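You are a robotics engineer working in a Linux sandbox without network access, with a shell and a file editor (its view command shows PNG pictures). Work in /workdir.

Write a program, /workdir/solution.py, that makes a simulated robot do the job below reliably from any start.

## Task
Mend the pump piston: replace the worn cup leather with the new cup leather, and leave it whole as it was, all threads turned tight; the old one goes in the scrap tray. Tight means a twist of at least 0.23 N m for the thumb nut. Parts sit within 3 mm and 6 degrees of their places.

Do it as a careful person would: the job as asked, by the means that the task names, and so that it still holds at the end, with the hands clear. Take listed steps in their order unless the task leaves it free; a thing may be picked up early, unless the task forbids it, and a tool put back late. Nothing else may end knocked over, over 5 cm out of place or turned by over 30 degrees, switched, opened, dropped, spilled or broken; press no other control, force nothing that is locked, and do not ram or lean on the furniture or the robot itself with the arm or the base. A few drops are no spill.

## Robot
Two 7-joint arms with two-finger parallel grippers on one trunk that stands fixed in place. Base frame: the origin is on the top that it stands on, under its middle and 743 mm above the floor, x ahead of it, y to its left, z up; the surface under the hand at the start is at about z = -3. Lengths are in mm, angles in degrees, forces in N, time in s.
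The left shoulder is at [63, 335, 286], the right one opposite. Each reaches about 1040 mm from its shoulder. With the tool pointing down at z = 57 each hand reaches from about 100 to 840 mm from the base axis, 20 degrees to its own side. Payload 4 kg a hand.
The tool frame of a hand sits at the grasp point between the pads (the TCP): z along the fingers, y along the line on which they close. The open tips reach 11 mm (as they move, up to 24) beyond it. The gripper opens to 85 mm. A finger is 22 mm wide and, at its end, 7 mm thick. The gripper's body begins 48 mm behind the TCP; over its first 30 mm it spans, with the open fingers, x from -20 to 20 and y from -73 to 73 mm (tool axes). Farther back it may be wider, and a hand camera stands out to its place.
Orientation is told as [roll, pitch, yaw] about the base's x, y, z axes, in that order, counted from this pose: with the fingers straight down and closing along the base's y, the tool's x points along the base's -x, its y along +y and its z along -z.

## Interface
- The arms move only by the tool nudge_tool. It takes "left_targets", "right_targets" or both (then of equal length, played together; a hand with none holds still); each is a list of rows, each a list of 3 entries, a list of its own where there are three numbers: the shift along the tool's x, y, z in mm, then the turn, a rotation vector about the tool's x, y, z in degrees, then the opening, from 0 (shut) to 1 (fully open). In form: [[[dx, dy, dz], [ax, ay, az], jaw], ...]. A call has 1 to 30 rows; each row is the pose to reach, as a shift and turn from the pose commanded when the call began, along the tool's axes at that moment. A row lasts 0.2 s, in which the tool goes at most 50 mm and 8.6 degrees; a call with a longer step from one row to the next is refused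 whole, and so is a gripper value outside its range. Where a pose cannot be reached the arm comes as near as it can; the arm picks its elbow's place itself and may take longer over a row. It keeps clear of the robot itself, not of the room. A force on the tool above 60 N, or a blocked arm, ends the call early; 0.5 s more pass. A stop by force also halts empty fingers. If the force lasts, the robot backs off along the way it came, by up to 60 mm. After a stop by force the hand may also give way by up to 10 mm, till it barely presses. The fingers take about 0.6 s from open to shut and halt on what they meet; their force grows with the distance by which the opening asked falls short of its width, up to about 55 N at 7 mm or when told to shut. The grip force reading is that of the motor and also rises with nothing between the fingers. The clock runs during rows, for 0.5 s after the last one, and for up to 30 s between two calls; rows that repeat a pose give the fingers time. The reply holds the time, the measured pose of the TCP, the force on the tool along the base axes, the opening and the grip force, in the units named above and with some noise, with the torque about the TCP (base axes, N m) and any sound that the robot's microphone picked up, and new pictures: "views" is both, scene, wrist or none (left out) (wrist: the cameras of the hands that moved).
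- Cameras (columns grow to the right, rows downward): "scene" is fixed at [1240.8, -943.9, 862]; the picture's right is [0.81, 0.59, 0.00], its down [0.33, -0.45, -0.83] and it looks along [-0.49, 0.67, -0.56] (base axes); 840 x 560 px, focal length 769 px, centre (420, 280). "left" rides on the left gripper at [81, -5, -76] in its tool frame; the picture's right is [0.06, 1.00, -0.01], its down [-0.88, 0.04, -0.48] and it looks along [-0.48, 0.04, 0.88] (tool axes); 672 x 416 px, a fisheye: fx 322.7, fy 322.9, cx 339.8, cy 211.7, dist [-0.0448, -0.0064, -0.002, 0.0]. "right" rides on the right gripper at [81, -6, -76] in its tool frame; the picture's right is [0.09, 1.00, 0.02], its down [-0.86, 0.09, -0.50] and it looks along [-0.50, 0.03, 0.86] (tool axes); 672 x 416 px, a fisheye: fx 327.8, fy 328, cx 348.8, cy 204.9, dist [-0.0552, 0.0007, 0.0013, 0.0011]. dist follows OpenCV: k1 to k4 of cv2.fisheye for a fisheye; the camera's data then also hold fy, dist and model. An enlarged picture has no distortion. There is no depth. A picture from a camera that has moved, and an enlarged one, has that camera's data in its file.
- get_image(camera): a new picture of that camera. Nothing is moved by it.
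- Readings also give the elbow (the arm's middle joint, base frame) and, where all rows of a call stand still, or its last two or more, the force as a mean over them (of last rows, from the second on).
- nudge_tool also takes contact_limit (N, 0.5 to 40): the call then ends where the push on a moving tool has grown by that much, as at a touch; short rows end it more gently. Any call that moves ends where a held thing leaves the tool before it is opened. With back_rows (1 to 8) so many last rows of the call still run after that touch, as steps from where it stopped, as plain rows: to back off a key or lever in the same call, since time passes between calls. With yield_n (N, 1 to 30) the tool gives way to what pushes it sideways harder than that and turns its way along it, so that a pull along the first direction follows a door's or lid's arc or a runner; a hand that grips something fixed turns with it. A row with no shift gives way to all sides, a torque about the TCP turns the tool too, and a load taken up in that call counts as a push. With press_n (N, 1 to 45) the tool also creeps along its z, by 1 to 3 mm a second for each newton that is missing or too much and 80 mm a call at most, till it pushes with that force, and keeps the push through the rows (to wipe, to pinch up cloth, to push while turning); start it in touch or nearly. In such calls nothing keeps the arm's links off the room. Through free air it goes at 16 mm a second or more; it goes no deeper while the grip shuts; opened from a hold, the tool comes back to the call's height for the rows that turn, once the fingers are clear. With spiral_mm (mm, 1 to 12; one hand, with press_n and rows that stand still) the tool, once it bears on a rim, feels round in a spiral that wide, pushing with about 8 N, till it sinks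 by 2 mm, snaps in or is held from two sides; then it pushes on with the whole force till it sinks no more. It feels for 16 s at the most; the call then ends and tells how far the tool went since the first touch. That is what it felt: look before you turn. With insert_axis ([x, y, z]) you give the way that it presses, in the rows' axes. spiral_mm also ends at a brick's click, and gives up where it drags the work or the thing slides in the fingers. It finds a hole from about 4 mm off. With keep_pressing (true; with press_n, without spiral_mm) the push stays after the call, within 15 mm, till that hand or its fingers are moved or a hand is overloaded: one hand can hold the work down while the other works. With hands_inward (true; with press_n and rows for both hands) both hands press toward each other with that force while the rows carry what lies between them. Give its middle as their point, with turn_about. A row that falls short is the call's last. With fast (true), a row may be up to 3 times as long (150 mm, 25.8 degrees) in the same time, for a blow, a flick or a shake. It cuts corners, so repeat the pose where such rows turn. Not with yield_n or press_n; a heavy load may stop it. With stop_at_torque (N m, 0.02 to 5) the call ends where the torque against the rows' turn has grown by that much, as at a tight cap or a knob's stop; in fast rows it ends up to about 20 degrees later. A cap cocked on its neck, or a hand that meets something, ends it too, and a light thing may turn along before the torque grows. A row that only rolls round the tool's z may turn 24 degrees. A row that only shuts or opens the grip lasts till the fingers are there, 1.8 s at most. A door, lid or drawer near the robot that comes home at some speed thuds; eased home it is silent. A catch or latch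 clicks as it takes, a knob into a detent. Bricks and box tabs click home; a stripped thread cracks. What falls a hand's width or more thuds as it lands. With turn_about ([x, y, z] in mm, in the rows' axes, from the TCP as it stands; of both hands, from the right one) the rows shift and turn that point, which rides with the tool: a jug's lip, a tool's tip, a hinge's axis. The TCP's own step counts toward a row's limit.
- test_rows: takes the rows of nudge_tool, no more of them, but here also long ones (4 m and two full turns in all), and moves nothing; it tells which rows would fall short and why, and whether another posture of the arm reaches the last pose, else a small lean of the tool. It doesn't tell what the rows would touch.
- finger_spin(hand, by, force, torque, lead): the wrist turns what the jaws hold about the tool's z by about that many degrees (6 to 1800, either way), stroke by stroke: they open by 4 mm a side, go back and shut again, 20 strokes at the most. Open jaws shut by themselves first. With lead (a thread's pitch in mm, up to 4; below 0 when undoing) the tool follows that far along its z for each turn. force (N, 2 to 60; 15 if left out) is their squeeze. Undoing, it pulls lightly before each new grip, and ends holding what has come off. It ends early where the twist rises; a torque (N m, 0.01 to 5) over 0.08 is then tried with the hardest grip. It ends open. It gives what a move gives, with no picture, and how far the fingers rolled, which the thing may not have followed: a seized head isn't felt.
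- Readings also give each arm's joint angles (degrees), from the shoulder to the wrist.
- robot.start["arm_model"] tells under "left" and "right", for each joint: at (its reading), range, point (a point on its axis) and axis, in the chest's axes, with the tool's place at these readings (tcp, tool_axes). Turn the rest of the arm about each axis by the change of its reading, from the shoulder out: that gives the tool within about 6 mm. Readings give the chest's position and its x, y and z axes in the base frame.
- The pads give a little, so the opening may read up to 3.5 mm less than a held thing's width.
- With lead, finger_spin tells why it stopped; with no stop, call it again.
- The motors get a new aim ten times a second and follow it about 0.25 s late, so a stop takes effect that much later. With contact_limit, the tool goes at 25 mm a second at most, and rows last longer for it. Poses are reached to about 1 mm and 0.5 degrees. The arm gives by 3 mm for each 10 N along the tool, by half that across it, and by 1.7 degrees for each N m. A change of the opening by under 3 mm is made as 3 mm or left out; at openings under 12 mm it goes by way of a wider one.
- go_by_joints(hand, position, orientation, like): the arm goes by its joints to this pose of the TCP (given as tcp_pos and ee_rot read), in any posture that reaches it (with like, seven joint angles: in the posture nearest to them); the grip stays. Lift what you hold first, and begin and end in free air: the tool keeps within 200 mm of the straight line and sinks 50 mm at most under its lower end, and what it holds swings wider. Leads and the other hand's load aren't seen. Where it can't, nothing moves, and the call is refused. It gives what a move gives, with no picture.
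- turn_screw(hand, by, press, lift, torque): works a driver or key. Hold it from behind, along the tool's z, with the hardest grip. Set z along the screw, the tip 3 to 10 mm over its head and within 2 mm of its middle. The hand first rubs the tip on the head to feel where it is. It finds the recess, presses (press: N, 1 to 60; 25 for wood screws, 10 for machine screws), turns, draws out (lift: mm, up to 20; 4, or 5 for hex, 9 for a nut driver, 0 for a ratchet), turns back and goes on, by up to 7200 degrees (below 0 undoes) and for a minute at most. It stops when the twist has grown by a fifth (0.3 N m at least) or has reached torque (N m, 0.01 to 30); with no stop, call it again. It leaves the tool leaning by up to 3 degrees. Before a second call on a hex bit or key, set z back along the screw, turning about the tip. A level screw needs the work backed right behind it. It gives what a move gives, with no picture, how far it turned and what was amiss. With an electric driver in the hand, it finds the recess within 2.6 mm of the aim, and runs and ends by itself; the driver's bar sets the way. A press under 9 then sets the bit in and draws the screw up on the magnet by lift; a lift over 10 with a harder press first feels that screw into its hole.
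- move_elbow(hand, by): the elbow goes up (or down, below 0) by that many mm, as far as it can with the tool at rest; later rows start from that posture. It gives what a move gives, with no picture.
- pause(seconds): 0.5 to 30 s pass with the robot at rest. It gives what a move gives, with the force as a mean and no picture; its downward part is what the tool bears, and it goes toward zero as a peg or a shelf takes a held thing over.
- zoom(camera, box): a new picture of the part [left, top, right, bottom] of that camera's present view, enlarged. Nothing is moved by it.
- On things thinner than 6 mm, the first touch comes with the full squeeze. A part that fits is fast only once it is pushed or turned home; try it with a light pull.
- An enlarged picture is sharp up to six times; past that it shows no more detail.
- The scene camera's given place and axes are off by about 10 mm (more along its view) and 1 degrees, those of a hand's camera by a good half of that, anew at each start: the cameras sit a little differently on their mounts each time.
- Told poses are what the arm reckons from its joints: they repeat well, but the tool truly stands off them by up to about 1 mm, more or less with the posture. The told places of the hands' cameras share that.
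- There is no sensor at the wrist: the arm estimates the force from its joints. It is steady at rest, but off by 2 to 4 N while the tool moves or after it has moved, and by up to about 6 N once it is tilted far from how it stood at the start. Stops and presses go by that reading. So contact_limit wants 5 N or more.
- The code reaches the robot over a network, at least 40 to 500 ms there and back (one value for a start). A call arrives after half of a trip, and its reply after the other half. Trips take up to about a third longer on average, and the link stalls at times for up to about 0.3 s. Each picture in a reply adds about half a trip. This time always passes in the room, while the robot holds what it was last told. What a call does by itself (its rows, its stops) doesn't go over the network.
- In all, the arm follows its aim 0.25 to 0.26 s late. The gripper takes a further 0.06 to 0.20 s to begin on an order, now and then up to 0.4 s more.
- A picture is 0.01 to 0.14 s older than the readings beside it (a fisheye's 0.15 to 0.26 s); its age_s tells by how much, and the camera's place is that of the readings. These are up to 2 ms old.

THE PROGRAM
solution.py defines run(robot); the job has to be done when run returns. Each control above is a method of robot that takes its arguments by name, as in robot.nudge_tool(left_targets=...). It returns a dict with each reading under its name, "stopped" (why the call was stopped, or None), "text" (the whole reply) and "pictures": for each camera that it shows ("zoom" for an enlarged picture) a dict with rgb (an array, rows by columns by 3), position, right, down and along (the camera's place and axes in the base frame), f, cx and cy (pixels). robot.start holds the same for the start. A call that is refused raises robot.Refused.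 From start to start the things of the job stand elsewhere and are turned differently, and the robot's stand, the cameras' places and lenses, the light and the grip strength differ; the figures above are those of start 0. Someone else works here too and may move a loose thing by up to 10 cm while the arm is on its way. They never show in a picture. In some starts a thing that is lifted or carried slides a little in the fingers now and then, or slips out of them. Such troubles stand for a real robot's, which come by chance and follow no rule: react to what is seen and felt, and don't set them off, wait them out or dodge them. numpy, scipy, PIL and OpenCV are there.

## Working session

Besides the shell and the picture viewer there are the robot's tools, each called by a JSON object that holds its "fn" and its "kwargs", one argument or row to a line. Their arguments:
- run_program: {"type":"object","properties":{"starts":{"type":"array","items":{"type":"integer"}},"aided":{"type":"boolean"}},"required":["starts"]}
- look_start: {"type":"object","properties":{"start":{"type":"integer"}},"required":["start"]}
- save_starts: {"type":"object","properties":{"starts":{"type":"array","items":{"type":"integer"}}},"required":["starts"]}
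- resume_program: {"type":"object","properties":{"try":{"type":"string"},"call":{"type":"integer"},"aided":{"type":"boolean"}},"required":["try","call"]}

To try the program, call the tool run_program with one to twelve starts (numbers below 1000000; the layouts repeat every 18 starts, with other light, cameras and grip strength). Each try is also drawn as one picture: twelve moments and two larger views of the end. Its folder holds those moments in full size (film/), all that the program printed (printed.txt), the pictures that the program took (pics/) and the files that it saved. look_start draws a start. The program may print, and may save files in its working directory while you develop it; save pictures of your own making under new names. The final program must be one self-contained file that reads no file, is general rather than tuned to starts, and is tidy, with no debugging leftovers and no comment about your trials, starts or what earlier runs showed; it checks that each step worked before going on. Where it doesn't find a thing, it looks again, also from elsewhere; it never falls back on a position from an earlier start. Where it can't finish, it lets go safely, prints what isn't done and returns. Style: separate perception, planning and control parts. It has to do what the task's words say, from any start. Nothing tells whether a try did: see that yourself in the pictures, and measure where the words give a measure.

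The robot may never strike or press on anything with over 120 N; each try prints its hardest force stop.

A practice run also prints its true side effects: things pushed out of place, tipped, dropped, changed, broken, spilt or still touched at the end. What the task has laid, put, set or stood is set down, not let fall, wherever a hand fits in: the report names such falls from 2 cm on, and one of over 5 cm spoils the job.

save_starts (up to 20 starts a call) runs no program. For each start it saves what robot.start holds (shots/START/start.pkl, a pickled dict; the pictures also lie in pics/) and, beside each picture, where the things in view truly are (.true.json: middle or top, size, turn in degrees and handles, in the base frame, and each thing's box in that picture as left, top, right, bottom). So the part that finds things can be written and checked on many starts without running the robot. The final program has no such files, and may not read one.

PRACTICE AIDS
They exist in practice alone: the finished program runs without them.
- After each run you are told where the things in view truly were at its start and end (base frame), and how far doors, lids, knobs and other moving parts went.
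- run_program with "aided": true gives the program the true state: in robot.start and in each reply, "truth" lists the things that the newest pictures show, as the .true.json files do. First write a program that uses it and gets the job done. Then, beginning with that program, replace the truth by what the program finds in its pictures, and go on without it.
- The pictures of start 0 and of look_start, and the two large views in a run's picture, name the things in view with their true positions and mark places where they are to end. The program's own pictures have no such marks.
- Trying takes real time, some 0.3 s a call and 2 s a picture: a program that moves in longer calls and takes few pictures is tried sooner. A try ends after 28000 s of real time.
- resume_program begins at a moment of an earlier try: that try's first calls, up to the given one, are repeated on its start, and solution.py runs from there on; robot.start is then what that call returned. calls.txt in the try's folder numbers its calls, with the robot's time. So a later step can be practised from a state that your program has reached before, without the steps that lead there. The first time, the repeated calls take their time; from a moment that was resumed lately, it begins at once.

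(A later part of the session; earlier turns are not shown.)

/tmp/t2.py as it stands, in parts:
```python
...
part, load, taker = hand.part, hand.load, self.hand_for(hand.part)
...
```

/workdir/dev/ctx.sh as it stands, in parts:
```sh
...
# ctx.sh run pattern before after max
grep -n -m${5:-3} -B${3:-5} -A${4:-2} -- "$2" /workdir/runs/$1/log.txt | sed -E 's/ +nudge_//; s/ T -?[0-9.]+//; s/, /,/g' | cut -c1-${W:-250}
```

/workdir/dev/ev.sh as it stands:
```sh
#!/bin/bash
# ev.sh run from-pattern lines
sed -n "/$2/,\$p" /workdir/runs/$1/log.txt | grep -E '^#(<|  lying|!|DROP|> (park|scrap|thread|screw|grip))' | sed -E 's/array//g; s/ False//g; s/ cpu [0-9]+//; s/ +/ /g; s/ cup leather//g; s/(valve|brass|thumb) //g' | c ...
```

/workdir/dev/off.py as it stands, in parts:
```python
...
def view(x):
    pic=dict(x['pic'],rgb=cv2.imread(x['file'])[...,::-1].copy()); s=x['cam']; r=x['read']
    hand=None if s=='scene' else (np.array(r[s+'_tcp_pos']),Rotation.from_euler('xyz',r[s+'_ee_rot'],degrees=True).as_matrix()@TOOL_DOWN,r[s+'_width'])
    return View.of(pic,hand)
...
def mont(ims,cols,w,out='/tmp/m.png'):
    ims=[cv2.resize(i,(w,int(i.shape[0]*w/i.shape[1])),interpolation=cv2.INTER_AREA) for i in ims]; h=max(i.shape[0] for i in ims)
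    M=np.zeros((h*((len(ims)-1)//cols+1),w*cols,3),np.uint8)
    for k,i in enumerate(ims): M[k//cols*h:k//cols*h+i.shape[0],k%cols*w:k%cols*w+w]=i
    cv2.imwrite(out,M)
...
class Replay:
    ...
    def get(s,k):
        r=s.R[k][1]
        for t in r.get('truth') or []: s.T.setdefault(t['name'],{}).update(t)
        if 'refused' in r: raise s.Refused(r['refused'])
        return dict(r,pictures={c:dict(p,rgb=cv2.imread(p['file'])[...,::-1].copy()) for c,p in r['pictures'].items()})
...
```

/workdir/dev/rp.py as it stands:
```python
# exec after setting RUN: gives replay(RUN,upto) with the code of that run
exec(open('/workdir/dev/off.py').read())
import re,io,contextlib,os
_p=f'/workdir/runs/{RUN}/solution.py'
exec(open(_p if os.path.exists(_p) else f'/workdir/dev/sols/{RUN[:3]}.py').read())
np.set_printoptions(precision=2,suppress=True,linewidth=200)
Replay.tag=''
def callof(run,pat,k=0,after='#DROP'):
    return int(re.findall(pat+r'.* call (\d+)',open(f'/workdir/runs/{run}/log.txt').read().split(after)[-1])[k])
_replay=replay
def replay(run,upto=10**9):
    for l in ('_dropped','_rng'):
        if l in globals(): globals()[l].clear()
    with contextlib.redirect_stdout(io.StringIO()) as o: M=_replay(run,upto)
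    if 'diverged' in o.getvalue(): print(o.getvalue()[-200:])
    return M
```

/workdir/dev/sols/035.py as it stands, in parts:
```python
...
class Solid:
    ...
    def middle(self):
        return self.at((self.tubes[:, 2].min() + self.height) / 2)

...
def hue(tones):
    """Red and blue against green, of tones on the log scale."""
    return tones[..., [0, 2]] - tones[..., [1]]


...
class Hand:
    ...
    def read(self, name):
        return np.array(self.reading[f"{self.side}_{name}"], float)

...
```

{"fn": "run_program", "kwargs": {
  "starts": [39,40,41,42,43,44,45,46,47,48,50,51],
  "aided": true
}}

```text
start 39: the program ran to its end; ended at 1451 s after 521 calls; force stops 0; side effects: none; picture: runs/035_start39/film.png
truly, at the start (base frame, mm): new cup leather middle [456.0, 5.0, 3.0], turned -131.0 degrees; brass follower middle [348.0, -98.0, 40.0], turned -5.0 degrees; valve rubber middle [348.0, -98.0, 57.0], turned -5.0 degrees; valve weight middle [348.0, -98.0, 68.0], turned -5.0 degrees; valve cage middle [348.0, -98.0, 66.0], turned -5.0 degrees; thumb nut middle [348.0, -98.0, 106.0], turned -5.0 degrees; worn cup leather middle [348.0, -98.0, 32.0], turned -5.0 degrees; scrap tray top [591.0, -106.0, -2.0], turned -82.0 degrees; pump piston leaflet middle [386.0, 212.0, 125.0], turned 12.0 degrees; scrap tray middle [591.0, -106.0, 8.0], turned -82.0 degrees; firebrick middle [209.0, -239.0, 5.0], turned 32.0 degrees
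truly, at the end (base frame, mm): new cup leather middle [348.0, -97.0, 32.0], turned -122.0 degrees; brass follower middle [348.0, -97.0, 40.0], turned -142.0 degrees; valve rubber middle [348.0, -98.0, 57.0], turned 48.0 degrees; valve weight middle [348.0, -97.0, 68.0], turned -11.0 degrees; valve cage middle [348.0, -97.0, 66.0], turned 175.0 degrees; thumb nut middle [348.0, -98.0, 106.0], turned 95.0 degrees; worn cup leather middle [592.0, -105.0, 7.0], turned -112.0 degrees; scrap tray top [592.0, -106.0, -2.0], turned -82.0 degrees; pump piston leaflet middle [386.0, 212.0, 125.0], turned 12.0 degrees; tallow crock middle [656.0, 362.0, 24.0], turned -33.0 degrees; pump barrel middle [808.0, 330.0, 75.0], turned 40.0 degrees
nut: nut! | cage: cage! | worn : worn ! | new : new ! | The piston is mended.

start 40: the program ran to its end; ended at 1731 s after 634 calls; force stops 0; side effects: none; picture: runs/035_start40/film.png
truly, at the start (base frame, mm): new cup leather middle [571.0, -133.0, 4.0], turned 28.0 degrees; brass follower middle [434.0, -141.0, 38.0], turned 1.0 degrees; valve rubber middle [434.0, -141.0, 53.0], turned 1.0 degrees; valve weight middle [434.0, -141.0, 63.0], turned 1.0 degrees; valve cage middle [434.0, -141.0, 62.0], turned 1.0 degrees; thumb nut middle [434.0, -141.0, 99.0], turned -143.0 degrees; worn cup leather middle [434.0, -141.0, 31.0], turned 1.0 degrees; scrap tray top [745.0, -93.0, 0.0], turned 17.0 degrees; pump piston leaflet middle [409.0, 114.0, 131.0], turned -1.0 degrees; tallow crock middle [693.0, 252.0, 28.0], turned 53.0 degrees; firebrick middle [211.0, -367.0, 7.0], turned 50.0 degrees
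truly, at the end (base frame, mm): new cup leather middle [434.0, -140.0, 31.0], turned 46.0 degrees; brass follower middle [435.0, -140.0, 38.0], turned 34.0 degrees; valve rubber middle [434.0, -141.0, 53.0], turned 48.0 degrees; valve weight middle [434.0, -141.0, 63.0], turned 153.0 degrees; valve cage middle [435.0, -141.0, 61.0], turned -90.0 degrees; thumb nut middle [434.0, -141.0, 98.0], turned -42.0 degrees; worn cup leather middle [745.0, -92.0, 8.0], turned -148.0 degrees; scrap tray top [745.0, -93.0, 0.0], turned 17.0 degrees; pump piston leaflet middle [409.0, 114.0, 131.0], turned -1.0 degrees; tallow crock middle [693.0, 252.0, 28.0], turned 53.0 degrees
cage: cage! | weight: weight! | follower: follower! | worn : worn ! | rubber: rubber! | cage: cage! | nut: nut! | nut: right hand was stopped: stopped in row 7 (right hand):  | The piston is mended.

start 41: the program ran to its end; ended at 1267 s after 493 calls; force stops 0; side effects: none; picture: runs/035_start41/film.png
truly, at the start (base frame, mm): new cup leather middle [405.0, -192.0, 3.0], turned 134.0 degrees; brass follower middle [427.0, -72.0, 37.0], turned 0.0 degrees; valve rubber middle [427.0, -72.0, 52.0], turned 0.0 degrees; valve weight middle [427.0, -72.0, 62.0], turned 0.0 degrees; valve cage middle [427.0, -72.0, 60.0], turned 0.0 degrees; thumb nut middle [427.0, -72.0, 97.0], turned -7.0 degrees; worn cup leather middle [427.0, -72.0, 30.0], turned 0.0 degrees; scrap tray top [719.0, -41.0, -1.0], turned 6.0 degrees; pump piston leaflet middle [408.0, 273.0, 136.0], turned 1.0 degrees; firebrick middle [258.0, -299.0, 6.0], turned 29.0 degrees; scrap tray middle [719.0, -41.0, 7.0], turned 6.0 degrees
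truly, at the end (base frame, mm): new cup leather middle [426.0, -71.0, 30.0], turned 15.0 degrees; brass follower middle [427.0, -71.0, 37.0], turned -119.0 degrees; valve rubber middle [427.0, -71.0, 52.0], turned 89.0 degrees; valve weight middle [427.0, -71.0, 62.0], turned -99.0 degrees; valve cage middle [427.0, -72.0, 60.0], turned 0.0 degrees; thumb nut middle [427.0, -72.0, 96.0], turned 85.0 degrees; worn cup leather middle [719.0, -38.0, 7.0], turned -42.0 degrees; scrap tray top [719.0, -41.0, -1.0], turned 6.0 degrees; pump piston leaflet middle [408.0, 273.0, 136.0], turned 1.0 degrees; tallow crock middle [783.0, 373.0, 26.0], turned 18.0 degrees
cage: cage! | follower: follower! | follower: follower! | follower: follower! | cage: cage! | The piston is mended.

start 42: the program ran to its end; ended at 1254 s after 467 calls; force stops 0; side effects: none; picture: runs/035_start42/film.png
truly, at the start (base frame, mm): new cup leather middle [337.0, 26.0, 5.0], turned -64.0 degrees; brass follower middle [440.0, -13.0, 42.0], turned 6.0 degrees; valve rubber middle [440.0, -13.0, 59.0], turned 6.0 degrees; valve weight middle [440.0, -13.0, 70.0], turned 6.0 degrees; valve cage middle [440.0, -13.0, 68.0], turned 6.0 degrees; thumb nut middle [440.0, -13.0, 109.0], turned 157.0 degrees; worn cup leather middle [440.0, -13.0, 34.0], turned 6.0 degrees; scrap tray top [586.0, 77.0, 0.0], turned -131.0 degrees; pump piston leaflet middle [358.0, 234.0, 122.0], turned 5.0 degrees; firebrick middle [302.0, -274.0, 7.0], turned 56.0 degrees; scrap tray middle [586.0, 77.0, 9.0], turned -131.0 degrees
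truly, at the end (base frame, mm): new cup leather middle [441.0, -13.0, 34.0], turned 75.0 degrees; brass follower middle [441.0, -12.0, 42.0], turned 52.0 degrees; valve rubber middle [440.0, -13.0, 59.0], turned 85.0 degrees; valve weight middle [440.0, -13.0, 70.0], turned -64.0 degrees; valve cage middle [441.0, -13.0, 68.0], turned -86.0 degrees; thumb nut middle [440.0, -13.0, 108.0], turned 136.0 degrees; worn cup leather middle [586.0, 80.0, 9.0], turned 6.0 degrees; scrap tray top [586.0, 77.0, 0.0], turned -131.0 degrees; pump piston leaflet middle [358.0, 234.0, 122.0], turned 5.0 degrees; tallow crock middle [653.0, 402.0, 26.0], turned 25.0 degrees; firebrick middle [302.0, -274.0, 7.0], turned 56.0 degrees; pump barrel middle [802.0, 475.0, 75.0], turned -31.0 degrees
cage: cage! | follower: follower! | new : right hand was stopped: stopped in row 1 (right h | follower: follower! | cage: cage! | cage: cage! | The piston is mended.

start 43: the program ran to its end; ended at 925 s after 358 calls; force stops 0; side effects: none; picture: runs/035_start43/film.png
truly, at the start (base frame, mm): new cup leather middle [686.0, -202.0, 6.0], turned 24.0 degrees; brass follower middle [594.0, -41.0, 44.0], turned 6.0 degrees; valve rubber middle [594.0, -41.0, 61.0], turned 6.0 degrees; valve weight middle [594.0, -41.0, 72.0], turned 6.0 degrees; valve cage middle [594.0, -41.0, 70.0], turned 6.0 degrees; thumb nut middle [594.0, -41.0, 113.0], turned 157.0 degrees; worn cup leather middle [594.0, -41.0, 36.0], turned 6.0 degrees; scrap tray top [879.0, 28.0, 1.0], turned 20.0 degrees; firebrick middle [432.0, -188.0, 8.0], turned 18.0 degrees; pump piston leaflet middle [572.0, 190.0, 121.0], turned 1.0 degrees
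truly, at the end (base frame, mm): new cup leather middle [594.0, -41.0, 36.0], turned -154.0 degrees; brass follower middle [594.0, -41.0, 44.0], turned 63.0 degrees; valve rubber middle [594.0, -41.0, 61.0], turned 94.0 degrees; valve weight middle [594.0, -42.0, 72.0], turned 77.0 degrees; valve cage middle [595.0, -41.0, 70.0], turned -175.0 degrees; thumb nut middle [594.0, -41.0, 111.0], turned 46.0 degrees; worn cup leather middle [881.0, 29.0, 10.0], turned -58.0 degrees; scrap tray top [879.0, 28.0, 1.0], turned 20.0 degrees; pump piston leaflet middle [572.0, 190.0, 121.0], turned 1.0 degrees; firebrick middle [432.0, -188.0, 8.0], turned 18.0 degrees
cage: cage! | rubber: rubber! | The piston is mended.

start 44: the program ran to its end; ended at 1759 s after 576 calls; force stops 0; side effects: none; picture: runs/035_start44/film.png
truly, at the start (base frame, mm): new cup leather middle [652.0, -162.0, 1.0], turned -54.0 degrees; brass follower middle [566.0, -57.0, 36.0], turned 1.0 degrees; valve rubber middle [566.0, -57.0, 52.0], turned 1.0 degrees; valve weight middle [566.0, -57.0, 62.0], turned 1.0 degrees; valve cage middle [566.0, -57.0, 60.0], turned 1.0 degrees; thumb nut middle [566.0, -57.0, 98.0], turned 148.0 degrees; worn cup leather middle [566.0, -57.0, 28.0], turned 1.0 degrees; scrap tray top [845.0, -15.0, -4.0], turned 9.0 degrees; pump piston leaflet middle [457.0, 180.0, 121.0], turned 11.0 degrees; firebrick middle [399.0, -280.0, 3.0], turned 23.0 degrees
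truly, at the end (base frame, mm): new cup leather middle [652.0, -162.0, 1.0], turned -54.0 degrees; brass follower middle [566.0, -57.0, 36.0], turned 1.0 degrees; valve rubber middle [394.0, -89.0, -1.0], turned 1.0 degrees; valve weight middle [394.0, -88.0, 9.0], turned 1.0 degrees; valve cage middle [394.0, -88.0, 22.0], turned 3.0 degrees; thumb nut middle [496.0, -177.0, 0.0], turned -30.0 degrees; worn cup leather middle [566.0, -57.0, 28.0], turned 1.0 degrees; scrap tray top [843.0, -11.0, -4.0], turned 10.0 degrees; pump piston leaflet middle [457.0, 180.0, 121.0], turned 11.0 degrees; firebrick middle [399.0, -280.0, 3.0], turned 23.0 degrees
cage: cage! | weight: fingers closed to 10 mm instead of 26 | weight: no hand has room to grip it | weight: fingers closed to 0 mm instead of 13 | weight: no hand has room to grip it | weight: fingers closed to 3 mm instead of 13 | Stopped: tries with weight failed. Not done: take off th

start 45: the program ran to its end; ended at 1231 s after 495 calls; force stops 0; side effects: none; picture: runs/035_start45/film.png
truly, at the start (base frame, mm): new cup leather middle [545.0, -238.0, 6.0], turned 89.0 degrees; brass follower middle [556.0, -128.0, 41.0], turned 4.0 degrees; valve rubber middle [556.0, -128.0, 57.0], turned 4.0 degrees; valve weight middle [556.0, -128.0, 67.0], turned 4.0 degrees; valve cage middle [556.0, -128.0, 65.0], turned 4.0 degrees; thumb nut middle [556.0, -128.0, 103.0], turned 123.0 degrees; worn cup leather middle [556.0, -128.0, 34.0], turned 4.0 degrees; scrap tray top [777.0, -82.0, 2.0], turned -37.0 degrees; pump piston leaflet middle [488.0, 177.0, 126.0], turned -10.0 degrees; firebrick middle [347.0, -353.0, 9.0], turned 46.0 degrees
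truly, at the end (base frame, mm): new cup leather middle [556.0, -127.0, 34.0], turned -71.0 degrees; brass follower middle [556.0, -128.0, 41.0], turned 68.0 degrees; valve rubber middle [555.0, -128.0, 57.0], turned 107.0 degrees; valve weight middle [555.0, -128.0, 67.0], turned -101.0 degrees; valve cage middle [556.0, -128.0, 65.0], turned -88.0 degrees; thumb nut middle [556.0, -128.0, 103.0], turned -32.0 degrees; worn cup leather middle [777.0, -81.0, 10.0], turned -89.0 degrees; scrap tray top [777.0, -82.0, 2.0], turned -37.0 degrees; pump piston leaflet middle [488.0, 179.0, 126.0], turned -11.0 degrees; firebrick middle [347.0, -353.0, 9.0], turned 46.0 degrees; tallow crock middle [777.0, 348.0, 30.0], turned -9.0 degrees
cage: cage! | worn : worn ! | new : new ! | new : fingers closed to 48 mm instead of 56 | weight: weight! | cage: cage! | The piston is mended.

start 46: the program ran to its end; ended at 881 s after 324 calls; force stops 0; side effects: none; picture: runs/035_start46/film.png
truly, at the start (base frame, mm): new cup leather middle [576.0, 2.0, -1.0], turned -103.0 degrees; brass follower middle [535.0, -97.0, 32.0], turned 5.0 degrees; valve rubber middle [535.0, -97.0, 47.0], turned 5.0 degrees; valve weight middle [535.0, -97.0, 57.0], turned 5.0 degrees; valve cage middle [535.0, -97.0, 55.0], turned 5.0 degrees; thumb nut middle [535.0, -97.0, 90.0], turned 5.0 degrees; worn cup leather middle [535.0, -97.0, 25.0], turned 5.0 degrees; scrap tray top [831.0, -63.0, -5.0], turned -4.0 degrees; pump piston leaflet middle [495.0, 258.0, 122.0], turned 22.0 degrees; firebrick middle [314.0, -316.0, 2.0], turned 4.0 degrees
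truly, at the end (base frame, mm): new cup leather middle [576.0, 2.0, -1.0], turned -103.0 degrees; brass follower middle [535.0, -97.0, 32.0], turned 5.0 degrees; valve rubber middle [535.0, -97.0, 47.0], turned 5.0 degrees; valve weight middle [511.0, -46.0, -3.0], turned -9.0 degrees; valve cage middle [304.0, -12.0, 19.0], turned -97.0 degrees; thumb nut middle [574.0, -203.0, -2.0], turned -165.0 degrees; worn cup leather middle [535.0, -97.0, 25.0], turned 5.0 degrees; scrap tray top [831.0, -63.0, -5.0], turned -4.0 degrees; pump piston leaflet middle [495.0, 258.0, 122.0], turned 22.0 degrees; tallow crock middle [748.0, 376.0, 22.0], turned 24.0 degrees; firebrick middle [314.0, -316.0, 2.0], turned 4.0 degrees
cage: cage! | cage: cage! | cage: cage! | weight: weight! | weight: weight! | weight: fingers met something on their way down | weight: no hand has room to grip it | weight: fingers met something on their way down | Stopped: tries with weight failed. Not done: take off th

start 47: the program ran to its end; ended at 2906 s after 951 calls; force stops 0; side effects: none; picture: runs/035_start47/film.png
truly, at the start (base frame, mm): new cup leather middle [430.0, -105.0, -1.0], turned 87.0 degrees; brass follower middle [464.0, -9.0, 32.0], turned 6.0 degrees; valve rubber middle [464.0, -9.0, 47.0], turned 6.0 degrees; valve cage middle [464.0, -9.0, 55.0], turned 6.0 degrees; thumb nut middle [464.0, -9.0, 92.0], turned 68.0 degrees; worn cup leather middle [464.0, -9.0, 25.0], turned 6.0 degrees; scrap tray top [736.0, 32.0, -5.0], turned 13.0 degrees; pump piston leaflet middle [424.0, 297.0, 117.0], turned 19.0 degrees; firebrick middle [301.0, -171.0, 2.0], turned -7.0 degrees
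truly, at the end (base frame, mm): new cup leather middle [464.0, -9.0, 25.0], turned 85.0 degrees; brass follower middle [465.0, -9.0, 32.0], turned 179.0 degrees; valve rubber middle [465.0, -9.0, 47.0], turned 120.0 degrees; valve weight middle [465.0, -9.0, 57.0], turned -67.0 degrees; valve cage middle [465.0, -9.0, 55.0], turned 6.0 degrees; thumb nut middle [464.0, -9.0, 90.0], turned -53.0 degrees; worn cup leather middle [738.0, 34.0, 3.0], turned -34.0 degrees; scrap tray top [736.0, 32.0, -5.0], turned 13.0 degrees; pump piston leaflet middle [424.0, 297.0, 117.0], turned 19.0 degrees; tallow crock middle [750.0, 436.0, 21.0], turned -8.0 degrees
cage: cage! | weight: weight! | rubber: rubber! | new : new ! | follower: follower! | follower: fingers closed to 0 mm instead of 26 | rubber: rubber! | rubber: rubber is not to be seen | rubber: rubber is not to be seen | rubber: rubber is not to be seen | weight: weight! | cage: cage! | The piston is mended.

start 48: the program ran to its end; ended at 1739 s after 599 calls; force stops 0; side effects: none; picture: runs/035_start48/film.png
truly, at the start (base frame, mm): new cup leather middle [633.0, -147.0, 8.0], turned -161.0 degrees; brass follower middle [583.0, -35.0, 44.0], turned 4.0 degrees; valve rubber middle [583.0, -35.0, 60.0], turned 4.0 degrees; valve weight middle [583.0, -35.0, 70.0], turned 4.0 degrees; valve cage middle [583.0, -35.0, 68.0], turned 4.0 degrees; thumb nut middle [583.0, -35.0, 107.0], turned 169.0 degrees; worn cup leather middle [583.0, -35.0, 36.0], turned 4.0 degrees; scrap tray top [896.0, 29.0, 4.0], turned -10.0 degrees; pump piston leaflet middle [391.0, 187.0, 129.0], turned 14.0 degrees; firebrick middle [386.0, -284.0, 11.0], turned -14.0 degrees
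truly, at the end (base frame, mm): new cup leather middle [633.0, -147.0, 8.0], turned -161.0 degrees; brass follower middle [583.0, -35.0, 44.0], turned 4.0 degrees; valve rubber middle [546.0, -255.0, 4.0], turned 4.0 degrees; valve weight middle [546.0, -255.0, 14.0], turned 4.0 degrees; valve cage middle [545.0, -254.0, 32.0], turned 5.0 degrees; thumb nut middle [436.0, -10.0, 7.0], turned -133.0 degrees; worn cup leather middle [583.0, -35.0, 36.0], turned 4.0 degrees; scrap tray top [896.0, 29.0, 4.0], turned -10.0 degrees; pump piston leaflet middle [391.0, 187.0, 129.0], turned 14.0 degrees; firebrick middle [386.0, -284.0, 11.0], turned -14.0 degrees
cage: cage! | weight: fingers closed to 10 mm instead of 26 | weight: weight is not to be seen | weight: fingers met something on their way down | weight: weight is not to be seen | weight: no hand has room to grip it | Stopped: tries with weight failed. Not done: take off th

start 50: the program ran to its end; ended at 1823 s after 661 calls; force stops 1, the hardest at 65 N; side effects: none; picture: runs/035_start50/film.png
truly, at the start (base frame, mm): new cup leather middle [551.0, 72.0, 5.0], turned -21.0 degrees; brass follower middle [492.0, -93.0, 42.0], turned 2.0 degrees; valve rubber middle [492.0, -93.0, 59.0], turned 2.0 degrees; valve weight middle [492.0, -93.0, 70.0], turned 2.0 degrees; valve cage middle [492.0, -93.0, 68.0], turned 2.0 degrees; thumb nut middle [492.0, -93.0, 111.0], turned -12.0 degrees; worn cup leather middle [492.0, -93.0, 34.0], turned 2.0 degrees; scrap tray top [657.0, -166.0, 0.0], turned 167.0 degrees; pump piston leaflet middle [488.0, 246.0, 132.0], turned 8.0 degrees; firebrick middle [327.0, -313.0, 7.0], turned -43.0 degrees; scrap tray middle [657.0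, -166.0, 9.0], turned 167.0 degrees
truly, at the end (base frame, mm): new cup leather middle [491.0, -93.0, 34.0], turned 105.0 degrees; brass follower middle [492.0, -93.0, 42.0], turned 13.0 degrees; valve rubber middle [492.0, -94.0, 59.0], turned 94.0 degrees; valve weight middle [492.0, -92.0, 70.0], turned 111.0 degrees; valve cage middle [491.0, -93.0, 68.0], turned -179.0 degrees; thumb nut middle [492.0, -93.0, 108.0], turned -1.0 degrees; worn cup leather middle [658.0, -167.0, 9.0], turned 153.0 degrees; scrap tray top [657.0, -170.0, 0.0], turned 169.0 degrees; pump piston leaflet middle [488.0, 246.0, 132.0], turned 8.0 degrees; firebrick middle [327.0, -313.0, 7.0], turned -43.0 degrees
nut: nut! | weight: weight! | rubber: rubber! | follower: follower! | new : fingers met something on their way down | new : new ! | new : right hand was stopped: stopped in row 8 (right h | new : new ! | follower: follower! | cage: cage! | The piston is mended.

start 51: the program ran to its end; ended at 1397 s after 492 calls; force stops 0; side effects: none; picture: runs/035_start51/film.png
truly, at the start (base frame, mm): new cup leather middle [577.0, 54.0, 8.0], turned 7.0 degrees; brass follower middle [528.0, -41.0, 42.0], turned 4.0 degrees; valve rubber middle [528.0, -41.0, 57.0], turned 4.0 degrees; valve weight middle [528.0, -41.0, 67.0], turned 4.0 degrees; valve cage middle [528.0, -41.0, 65.0], turned 4.0 degrees; thumb nut middle [528.0, -41.0, 103.0], turned 42.0 degrees; worn cup leather middle [528.0, -41.0, 35.0], turned 4.0 degrees; scrap tray top [703.0, -133.0, 3.0], turned 133.0 degrees; pump piston leaflet middle [409.0, 195.0, 132.0], turned 0.0 degrees; firebrick middle [393.0, -236.0, 11.0], turned 32.0 degrees; scrap tray middle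 [703.0, -133.0, 11.0], turned 133.0 degrees
truly, at the end (base frame, mm): new cup leather middle [527.0, -41.0, 35.0], turned 6.0 degrees; brass follower middle [528.0, -41.0, 42.0], turned -42.0 degrees; valve rubber middle [528.0, -41.0, 57.0], turned 96.0 degrees; valve weight middle [528.0, -41.0, 67.0], turned 106.0 degrees; valve cage middle [528.0, -41.0, 65.0], turned 94.0 degrees; thumb nut middle [528.0, -41.0, 101.0], turned -101.0 degrees; worn cup leather middle [705.0, -131.0, 12.0], turned -44.0 degrees; scrap tray top [704.0, -133.0, 3.0], turned 133.0 degrees; pump piston leaflet middle [409.0, 195.0, 132.0], turned 0.0 degrees; firebrick middle [393.0, -236.0, 11.0], turned 32.0 degrees; tallow crock middle [746.0, 414.0, 30.0], turned 5.0 degrees
cage: cage! | weight: weight! | worn : worn ! | cage: cage! | The piston is mended.
```

```bash
cd /workdir; grep -h '#DROP' runs/035*/log.txt | wc -l; grep -H '#DROP valve cage [0-9] ' runs/035*/log.txt | cut -c10-; echo; cat dev/ctx.sh; for s in 40 42 50; do echo == $s; grep -B3 'hand was stopped' runs/035_start$s/log.txt | sed -E 's/ j \[[^]]*\]//; s/ +/ /g' | cut -c1-210; done; echo; dev/ev.sh 035_start46 'DROP valve weight' 22
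```

```text
41
start40/log.txt:#DROP valve cage 0 z 121
start42/log.txt:#DROP valve cage 0 z 60
start42/log.txt:#DROP valve cage 1 z 132
start44/log.txt:#DROP valve cage 0 z 83
start48/log.txt:#DROP valve cage 1 z 90

#!/bin/bash
# ctx.sh run pattern before after max
grep -n -m${5:-3} -B${3:-5} -A${4:-2} -- "$2" /workdir/runs/$1/log.txt | sed -E 's/ +nudge_//; s/ T -?[0-9.]+//; s/, /,/g' | cut -c1-${W:-250}
== 40
 nudge_ 1352.8 1655 r [426.1, -205.4, 45.2] [0.0, 19.8, -90.0] F [0.0, -1.2, -1.1] T -0.33 w 30.8 57.4 
#> park thumb nut call 521 cpu 177
 nudge_ 1355.0 1658 r [415.2, -259.2, 50.2] [-0.3, 19.8, -80.2] F [0.39, -2.14, -1.15] T -0.32 w 16.4 2.0 stopped in row 7 (right hand): the held thing left the tool; the commanded pose is now the measured one 
#! thumb nut: the right hand was stopped: stopped in row 7 (right hand): the held thing left the tool; the commanded pose is now the measured one
== 42
#> grip new cup leather call 217 cpu 47
 nudge_ 547.0 665 r [332.5, 29.9, 55.0] [-0.2, 39.9, 169.9] F [-1.52, -1.67, 2.02] T 0.28 w 82.5 0.1 
 nudge_ 548.0 666 r [332.4, 30.1, 54.6] [-0.2, 39.9, 169.9] F [-0.8, -0.6, 1.0] T 0.06 w 82.5 0.0 stopped in row 1 (right hand): the arm was blocked (arm near the robot's body); the commanded pose is now the ['
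#! new cup leather: the right hand was stopped: stopped in row 1 (right hand): the arm was blocked (arm near the robot's body); the commanded pose is now the measured one
== 50
 nudge_ 947.9 1197 r [489.6, 79.2, 43.8] [0.1, 39.9, -109.7] F [-0.8, -1.1, 0.7] T -0.03 w 54.8 15.0 
#> thread new cup leather call 348 cpu 143
 nudge_ 950.2 1200 r [479.6, 29.8, 52.7] [-0.3, 41.2, -87.9] F [-0.8, 2.3, -1.8] T 0.24 w 54.8 15.0 stopped in row 8 (right hand): the force on the tool passed its limit at 65 N (the readings are from after the
#! new cup leather: the right hand was stopped: stopped in row 8 (right hand): the force on the tool passed its limit at 65 N (the readings are from after the stop); the commanded pose is now the measured one

#DROP weight 81 z 63
#! weight: the weight slipped out of the fingers
#< seen_on_rod weight
#< look_at weight ev 0.79 guess [505.1 -45.5] [509.4 -42.7 -2.6] err [0.4 0.3 0.4] yaw 16.0 tilt 0/0
#> grip weight call 269
#! weight: the weight slipped out of the fingers
#< seen_on_rod weight
#< look_at weight ev 0.80 guess [511.1 -48.5] [510.8 -46.3 -2.9] err [-0.2 -0.3 0.1] yaw -9.0 tilt 0/0
#> grip weight call 298
#! weight: the fingers met something on their way down
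#< look_at weight ev 0.82 guess [510.8 -46.3] [510.6 -46.4 -3.3] err [-0.4 -0.4 -0.3] yaw -9.0 tilt 0/0
#! weight: no hand has room to grip it
#< look_at weight ev 0.82 guess [510.6 -46.4] [510.7 -46.3 -3.2] err [-0.3 -0.3 -0.2] yaw -9.0 tilt 0/0
#> grip weight call 316
#! weight: the fingers met something on their way down
#! Stopped: the tries with the weight failed. Not done: take off the weight; take off the rubber; take off the follower; lay the w
```

```bash
cd /workdir && S='s/ j \[[^]]*\]//; s/ +/ /g; s/nudge_//; s/ T -?[0-9.]+//'; grep -A7 'grip valve weight call 269' runs/035_start46/log.txt | sed -E "$S" | cut -c1-130; grep -A4 'grip valve weight call 298' runs/035_start46/log.txt | sed -E "$S" | cut -c1-130; echo; dev/ev.sh 035_start50 'scrap worn' 14; grep -B7 'thread new cup leather call 348' runs/035_start50/log.txt | sed -E "$S" | cut -c1-130; echo; dev/ev.sh 035_start47 'thread valve rubber' 14; python - <<'E'
RUN='035_start46'; exec(open('/workdir/dev/rp.py').read())
import glob
def pics(run,pat,k0,n):
    m=load(run); i=[j for j,x in enumerate(m) if x['kind']=='zoom' and pat in x['tag']]; return [cv2.imread(m[j]['file']) for j in i[k0:][:n]]
ims=pics('035_start46','look_at valve weight',-2,2)+pics('035_start44','look_at valve weight',0,2)+pics('035_start48','look_at valve weight',0,2)+pics('035_start50','look_at new',1,4)+pics('035_start47','seen_on_rod valve rubber',2,2)+pics('035_start47','look_at valve rubber',3,4)
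mont(ims,8,200)
E
```

```text
#> grip valve weight call 269 cpu 112
 move_e 719.1 979 r [511.7, -49.4, 93.3] [-0.1, 0.1, 150.1] F [0.0, -0.5, -0.4] w 40.0 0.1 ['right hand out of reach, approached a
  723.1 983 r [509.5, -42.4, 52.9] [0.1, 0.1, 89.9] F [0.52, -0.08, -0.77] w 40.0 0.0 
  724.0 983 r [508.8, -42.0, 42.4] [0.1, 0.1, 89.9] F [0.5, 0.4, -0.6] w 40.0 0.0 
  726.0 985 r [509.4, -43.0, 17.3] [0.1, 0.1, 89.9] F [-0.8, 0.0, 0.6] w 40.0 0.0 
  727.5 986 r [509.4, -42.9, 17.6] [0.1, 0.1, 89.9] F [-0.93, 0.08, 0.86] w 23.7 49.5 
  729.4 989 r [509.3, -42.7, 43.0] [0.0, 0.1, 89.9] F [-0.1, 0.0, -0.1] w 0.0 39.8 stopped in row 5 (right hand): the held thing l
#! valve weight: the valve weight slipped out of the fingers
#> grip valve weight call 298 cpu 129
 move_e 803.8 1073 r [503.5, -46.0, 93.5] [-0.1, -0.1, -20.3] F [0.5, -0.1, 0.1] w 40.3 0.0 ['right hand out of reach, approached 
  809.0 1077 r [507.4, -45.9, 93.7] [-0.3, -0.1, -167.0] F [-0.4, 0.0, -0.8] w 40.3 0.1 
  813.4 1081 r [510.2, -46.5, 52.1] [0.2, 0.0, 90.2] F [0.13, 0.37, -0.99] w 40.3 0.0 
  814.4 1081 r [510.6, -46.9, 42.3] [0.2, 0.0, 90.2] F [-0.6, -0.1, -0.6] w 40.3 0.0 

#> scrap worn call 272
#< look_at new ev 1.00 guess [551.4 71.6] [551.4 71.3 4.4] err [ 0.4 -0.7 -0.6] yaw -21.0 tilt 0/0
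#> grip new call 284
#! new: the fingers met something on their way down
#< look_at new ev 0.20 guess [551.4 71.3] [523.5 74.9 24.9] err [30.5 -5.1 19.9] yaw -21.0 tilt 0/78
#< look_at new ev 0.89 guess [499.6 101.9] [492.4 79.7 4.1] err [-0.6 -0.3 -0.9] yaw -21.0 tilt 0/0
#> grip new call 312
#! new: the new slipped out of the fingers
#< seen_on_rod new
#< look_at new ev 0.90 guess [496.6 104.9] [490.6 84. 4. ] err [-0.4 0. -1. ] yaw -22.0 tilt 0/0
#> grip new call 342
#> thread new call 348
#! new: the right hand was stopped: stopped in row 8 (right hand): the force on the tool passed its limit at 65 N (the readings ar
#> park new call 350
#> grip new cup leather call 342 cpu 142
  939.4 1188 r [489.1, 79.3, 216.7] [-0.1, 40.0, -110.2] F [-0.5, 0.0, 0.8] w 82.1 0.0 
  941.7 1190 r [489.0, 79.2, 53.5] [0.0, 39.9, -110.1] F [0.08, -0.33, -0.06] w 82.5 0.1 
  942.6 1191 r [489.2, 79.1, 43.5] [0.0, 39.9, -110.1] F [-2.0, -1.8, -0.5] w 82.1 0.1 
  944.5 1192 r [488.6, 79.3, 18.1] [0.0, 39.9, -110.1] F [-1.4, 0.2, 1.0] w 82.1 0.1 
  946.2 1194 r [489.5, 79.1, 19.5] [0.1, 39.9, -109.7] F [0.22, -0.8, 2.43] w 54.8 14.9 
  947.9 1197 r [489.6, 79.2, 43.8] [0.1, 39.9, -109.7] F [-0.8, -1.1, 0.7] w 54.8 15.0 
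#> thread new cup leather call 348 cpu 143

#> thread rubber call 512
#DROP rubber 19 z 113
#! rubber: the rubber slipped out of the fingers
#< seen_on_rod rubber
#< look_at rubber ev 0.21 guess [627.7 146.6] [627.2 145.5 8.4] err [ 2.2 -0.5 0.4] yaw -82.0 tilt 90/89
#< look_at rubber ev 0.00 guess [465.7 -9.4] [471.7 -9. 34.1] err [-153.3 -155. 26.1] yaw -82.0 tilt 90/0
#! rubber: the rubber is not to be seen
#< seen_on_rod rubber
#< look_at rubber ev 0.25 guess [627.7 146.6] [627.3 145.8 8. ] err [ 2.3 -0.2 0. ] yaw -82.0 tilt 90/89
#< look_at rubber ev 0.00 guess [465.7 -9.4] [471.9 -8.9 33.7] err [-153.1 -154.9 25.7] yaw -82.0 tilt 90/0
#! rubber: the rubber is not to be seen
#< seen_on_rod rubber
#< look_at rubber ev 0.32 guess [627.7 146.6] [626.9 145.5 9.1] err [ 1.9 -0.5 1.1] yaw -82.0 tilt 90/90
#< look_at rubber ev 0.01 guess [465.7 -9.4] [459. -7.9 29.8] err [-166. -153.9 21.8] yaw -82.0 tilt 90/35
```

View /tmp/m.png

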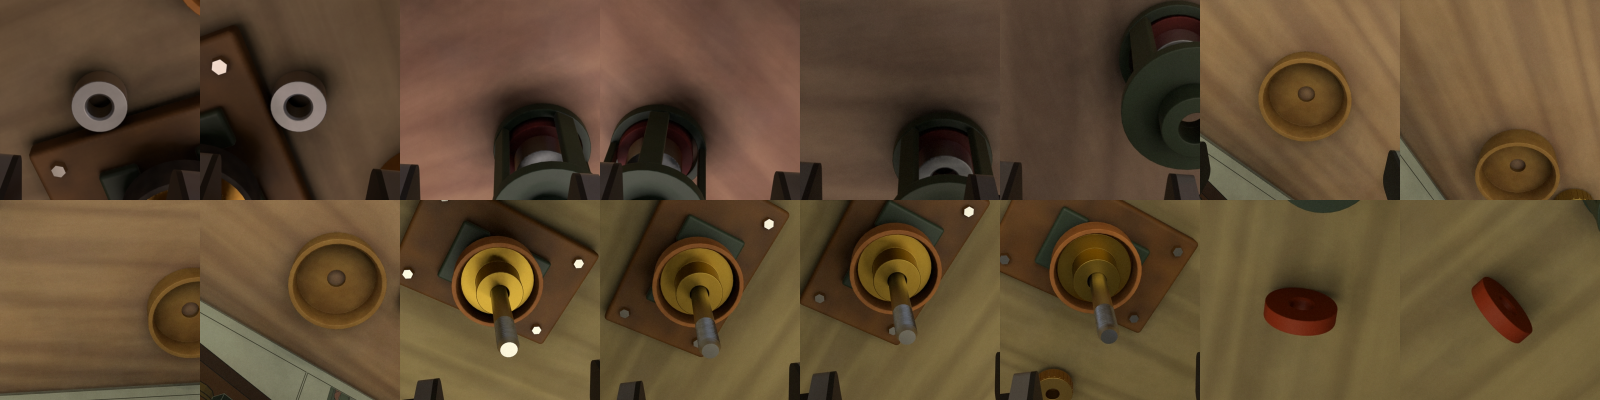

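```bash
cd /workdir && for s in 44 48 42 40; do echo == $s; dev/ev.sh 035_start$s 'DROP valve cage [0-9] ' 7 | tail -5; done; python - <<'E'
RUN='035_start50'; exec(open('/workdir/dev/rp.py').read())
M=replay(RUN,348)
for p,s in M.bench.places.items(): print(p.name,s.middle.round(),M.robot.T[p.name]['centre'])
print({k:(v.get('centre'),v.get('size')) for k,v in M.robot.T.items() if 'leaflet' in k})
RUN='035_start47'; m=load(RUN)
for x in [x for x in m if x['kind']=='zoom' and 'look_at valve rubber' in x['tag']][:12]:
    t=x['T'].get('valve rubber'); v=view(x)
    im=v.tones; h=hue(im).reshape(-1,2); k=h[:,0]>np.percentile(h[:,0],97.5); print(np.median(h[k],0),end=' ')
E
```

```text
== 44
#< seen_on_rod cage
#< look_at cage ev 0.00 guess [991.5 422.8] None None
#< look_at cage ev 0.00 guess [1003.5 377.8] None None
#< look_at cage ev 0.00 guess [943.5 374.8] None None
#< look_at cage ev 0.00 guess [859.5 362.8] None None
== 48
#< seen_on_rod cage
#< look_at cage ev 0.00 guess [1015.3 391.1] None None
#< look_at cage ev 0.00 guess [997.3 445.1] None None
#< look_at cage ev 0.00 guess [955.3 -10.9] None None
#< look_at cage ev 0.38 guess [829.3 13.1] [846. 10.1 41.1] err [264. 44.1 -47.9] yaw 5.0 tilt 1/9
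== 42
#< seen_on_rod cage True [440.5 -12.9 36.6] err [0.5 0.1 1. ] yaw 6.0 tilt 0/0 [0.1 0.1 0.3]
#> grip cage call 113
#> park cage call 118
#> grip weight call 123
#> park weight call 128
== 40
#< seen_on_rod cage True [ 433.6 -141.4 33. ] err [-0.4 -0.4 0.3] yaw 0.0 tilt 0/0 [-0.5 -0.2 -0.2]
#> grip cage call 127
#> park cage call 132
#> grip weight call 137
#> park weight call 142
thumb nut [439.  48.  -0.] [439.0, 49.0, 4.0]
valve cage [308. -61.  27.] [308.0, -60.0, 28.0]
valve weight [ 511. -205.    2.] [511.0, -205.0, 3.0]
valve rubber [ 361. -168.   -1.] [362.0, -167.0, 0.0]
brass follower [642.  -6.   7.] [642.0, -5.0, 8.0]
worn cup leather [ 657. -168.    8.] [658.0, -167.0, 9.0]
{'pump piston leaflet': ([488.0, 246.0, 132.0], [433.0, 199.0, 274.0])}
[ 0.83 -0.47] [ 0.92 -0.62] [ 0.89 -0.63] [ 0.47 -0.66] [ 0.48 -0.7 ] [ 0.93 -0.61] [ 0.89 -0.62] [ 0.47 -0.66] [ 0.48 -0.7 ] [ 0.93 -0.62] [ 0.9  -0.58] [ 0.47 -0.67] 
```

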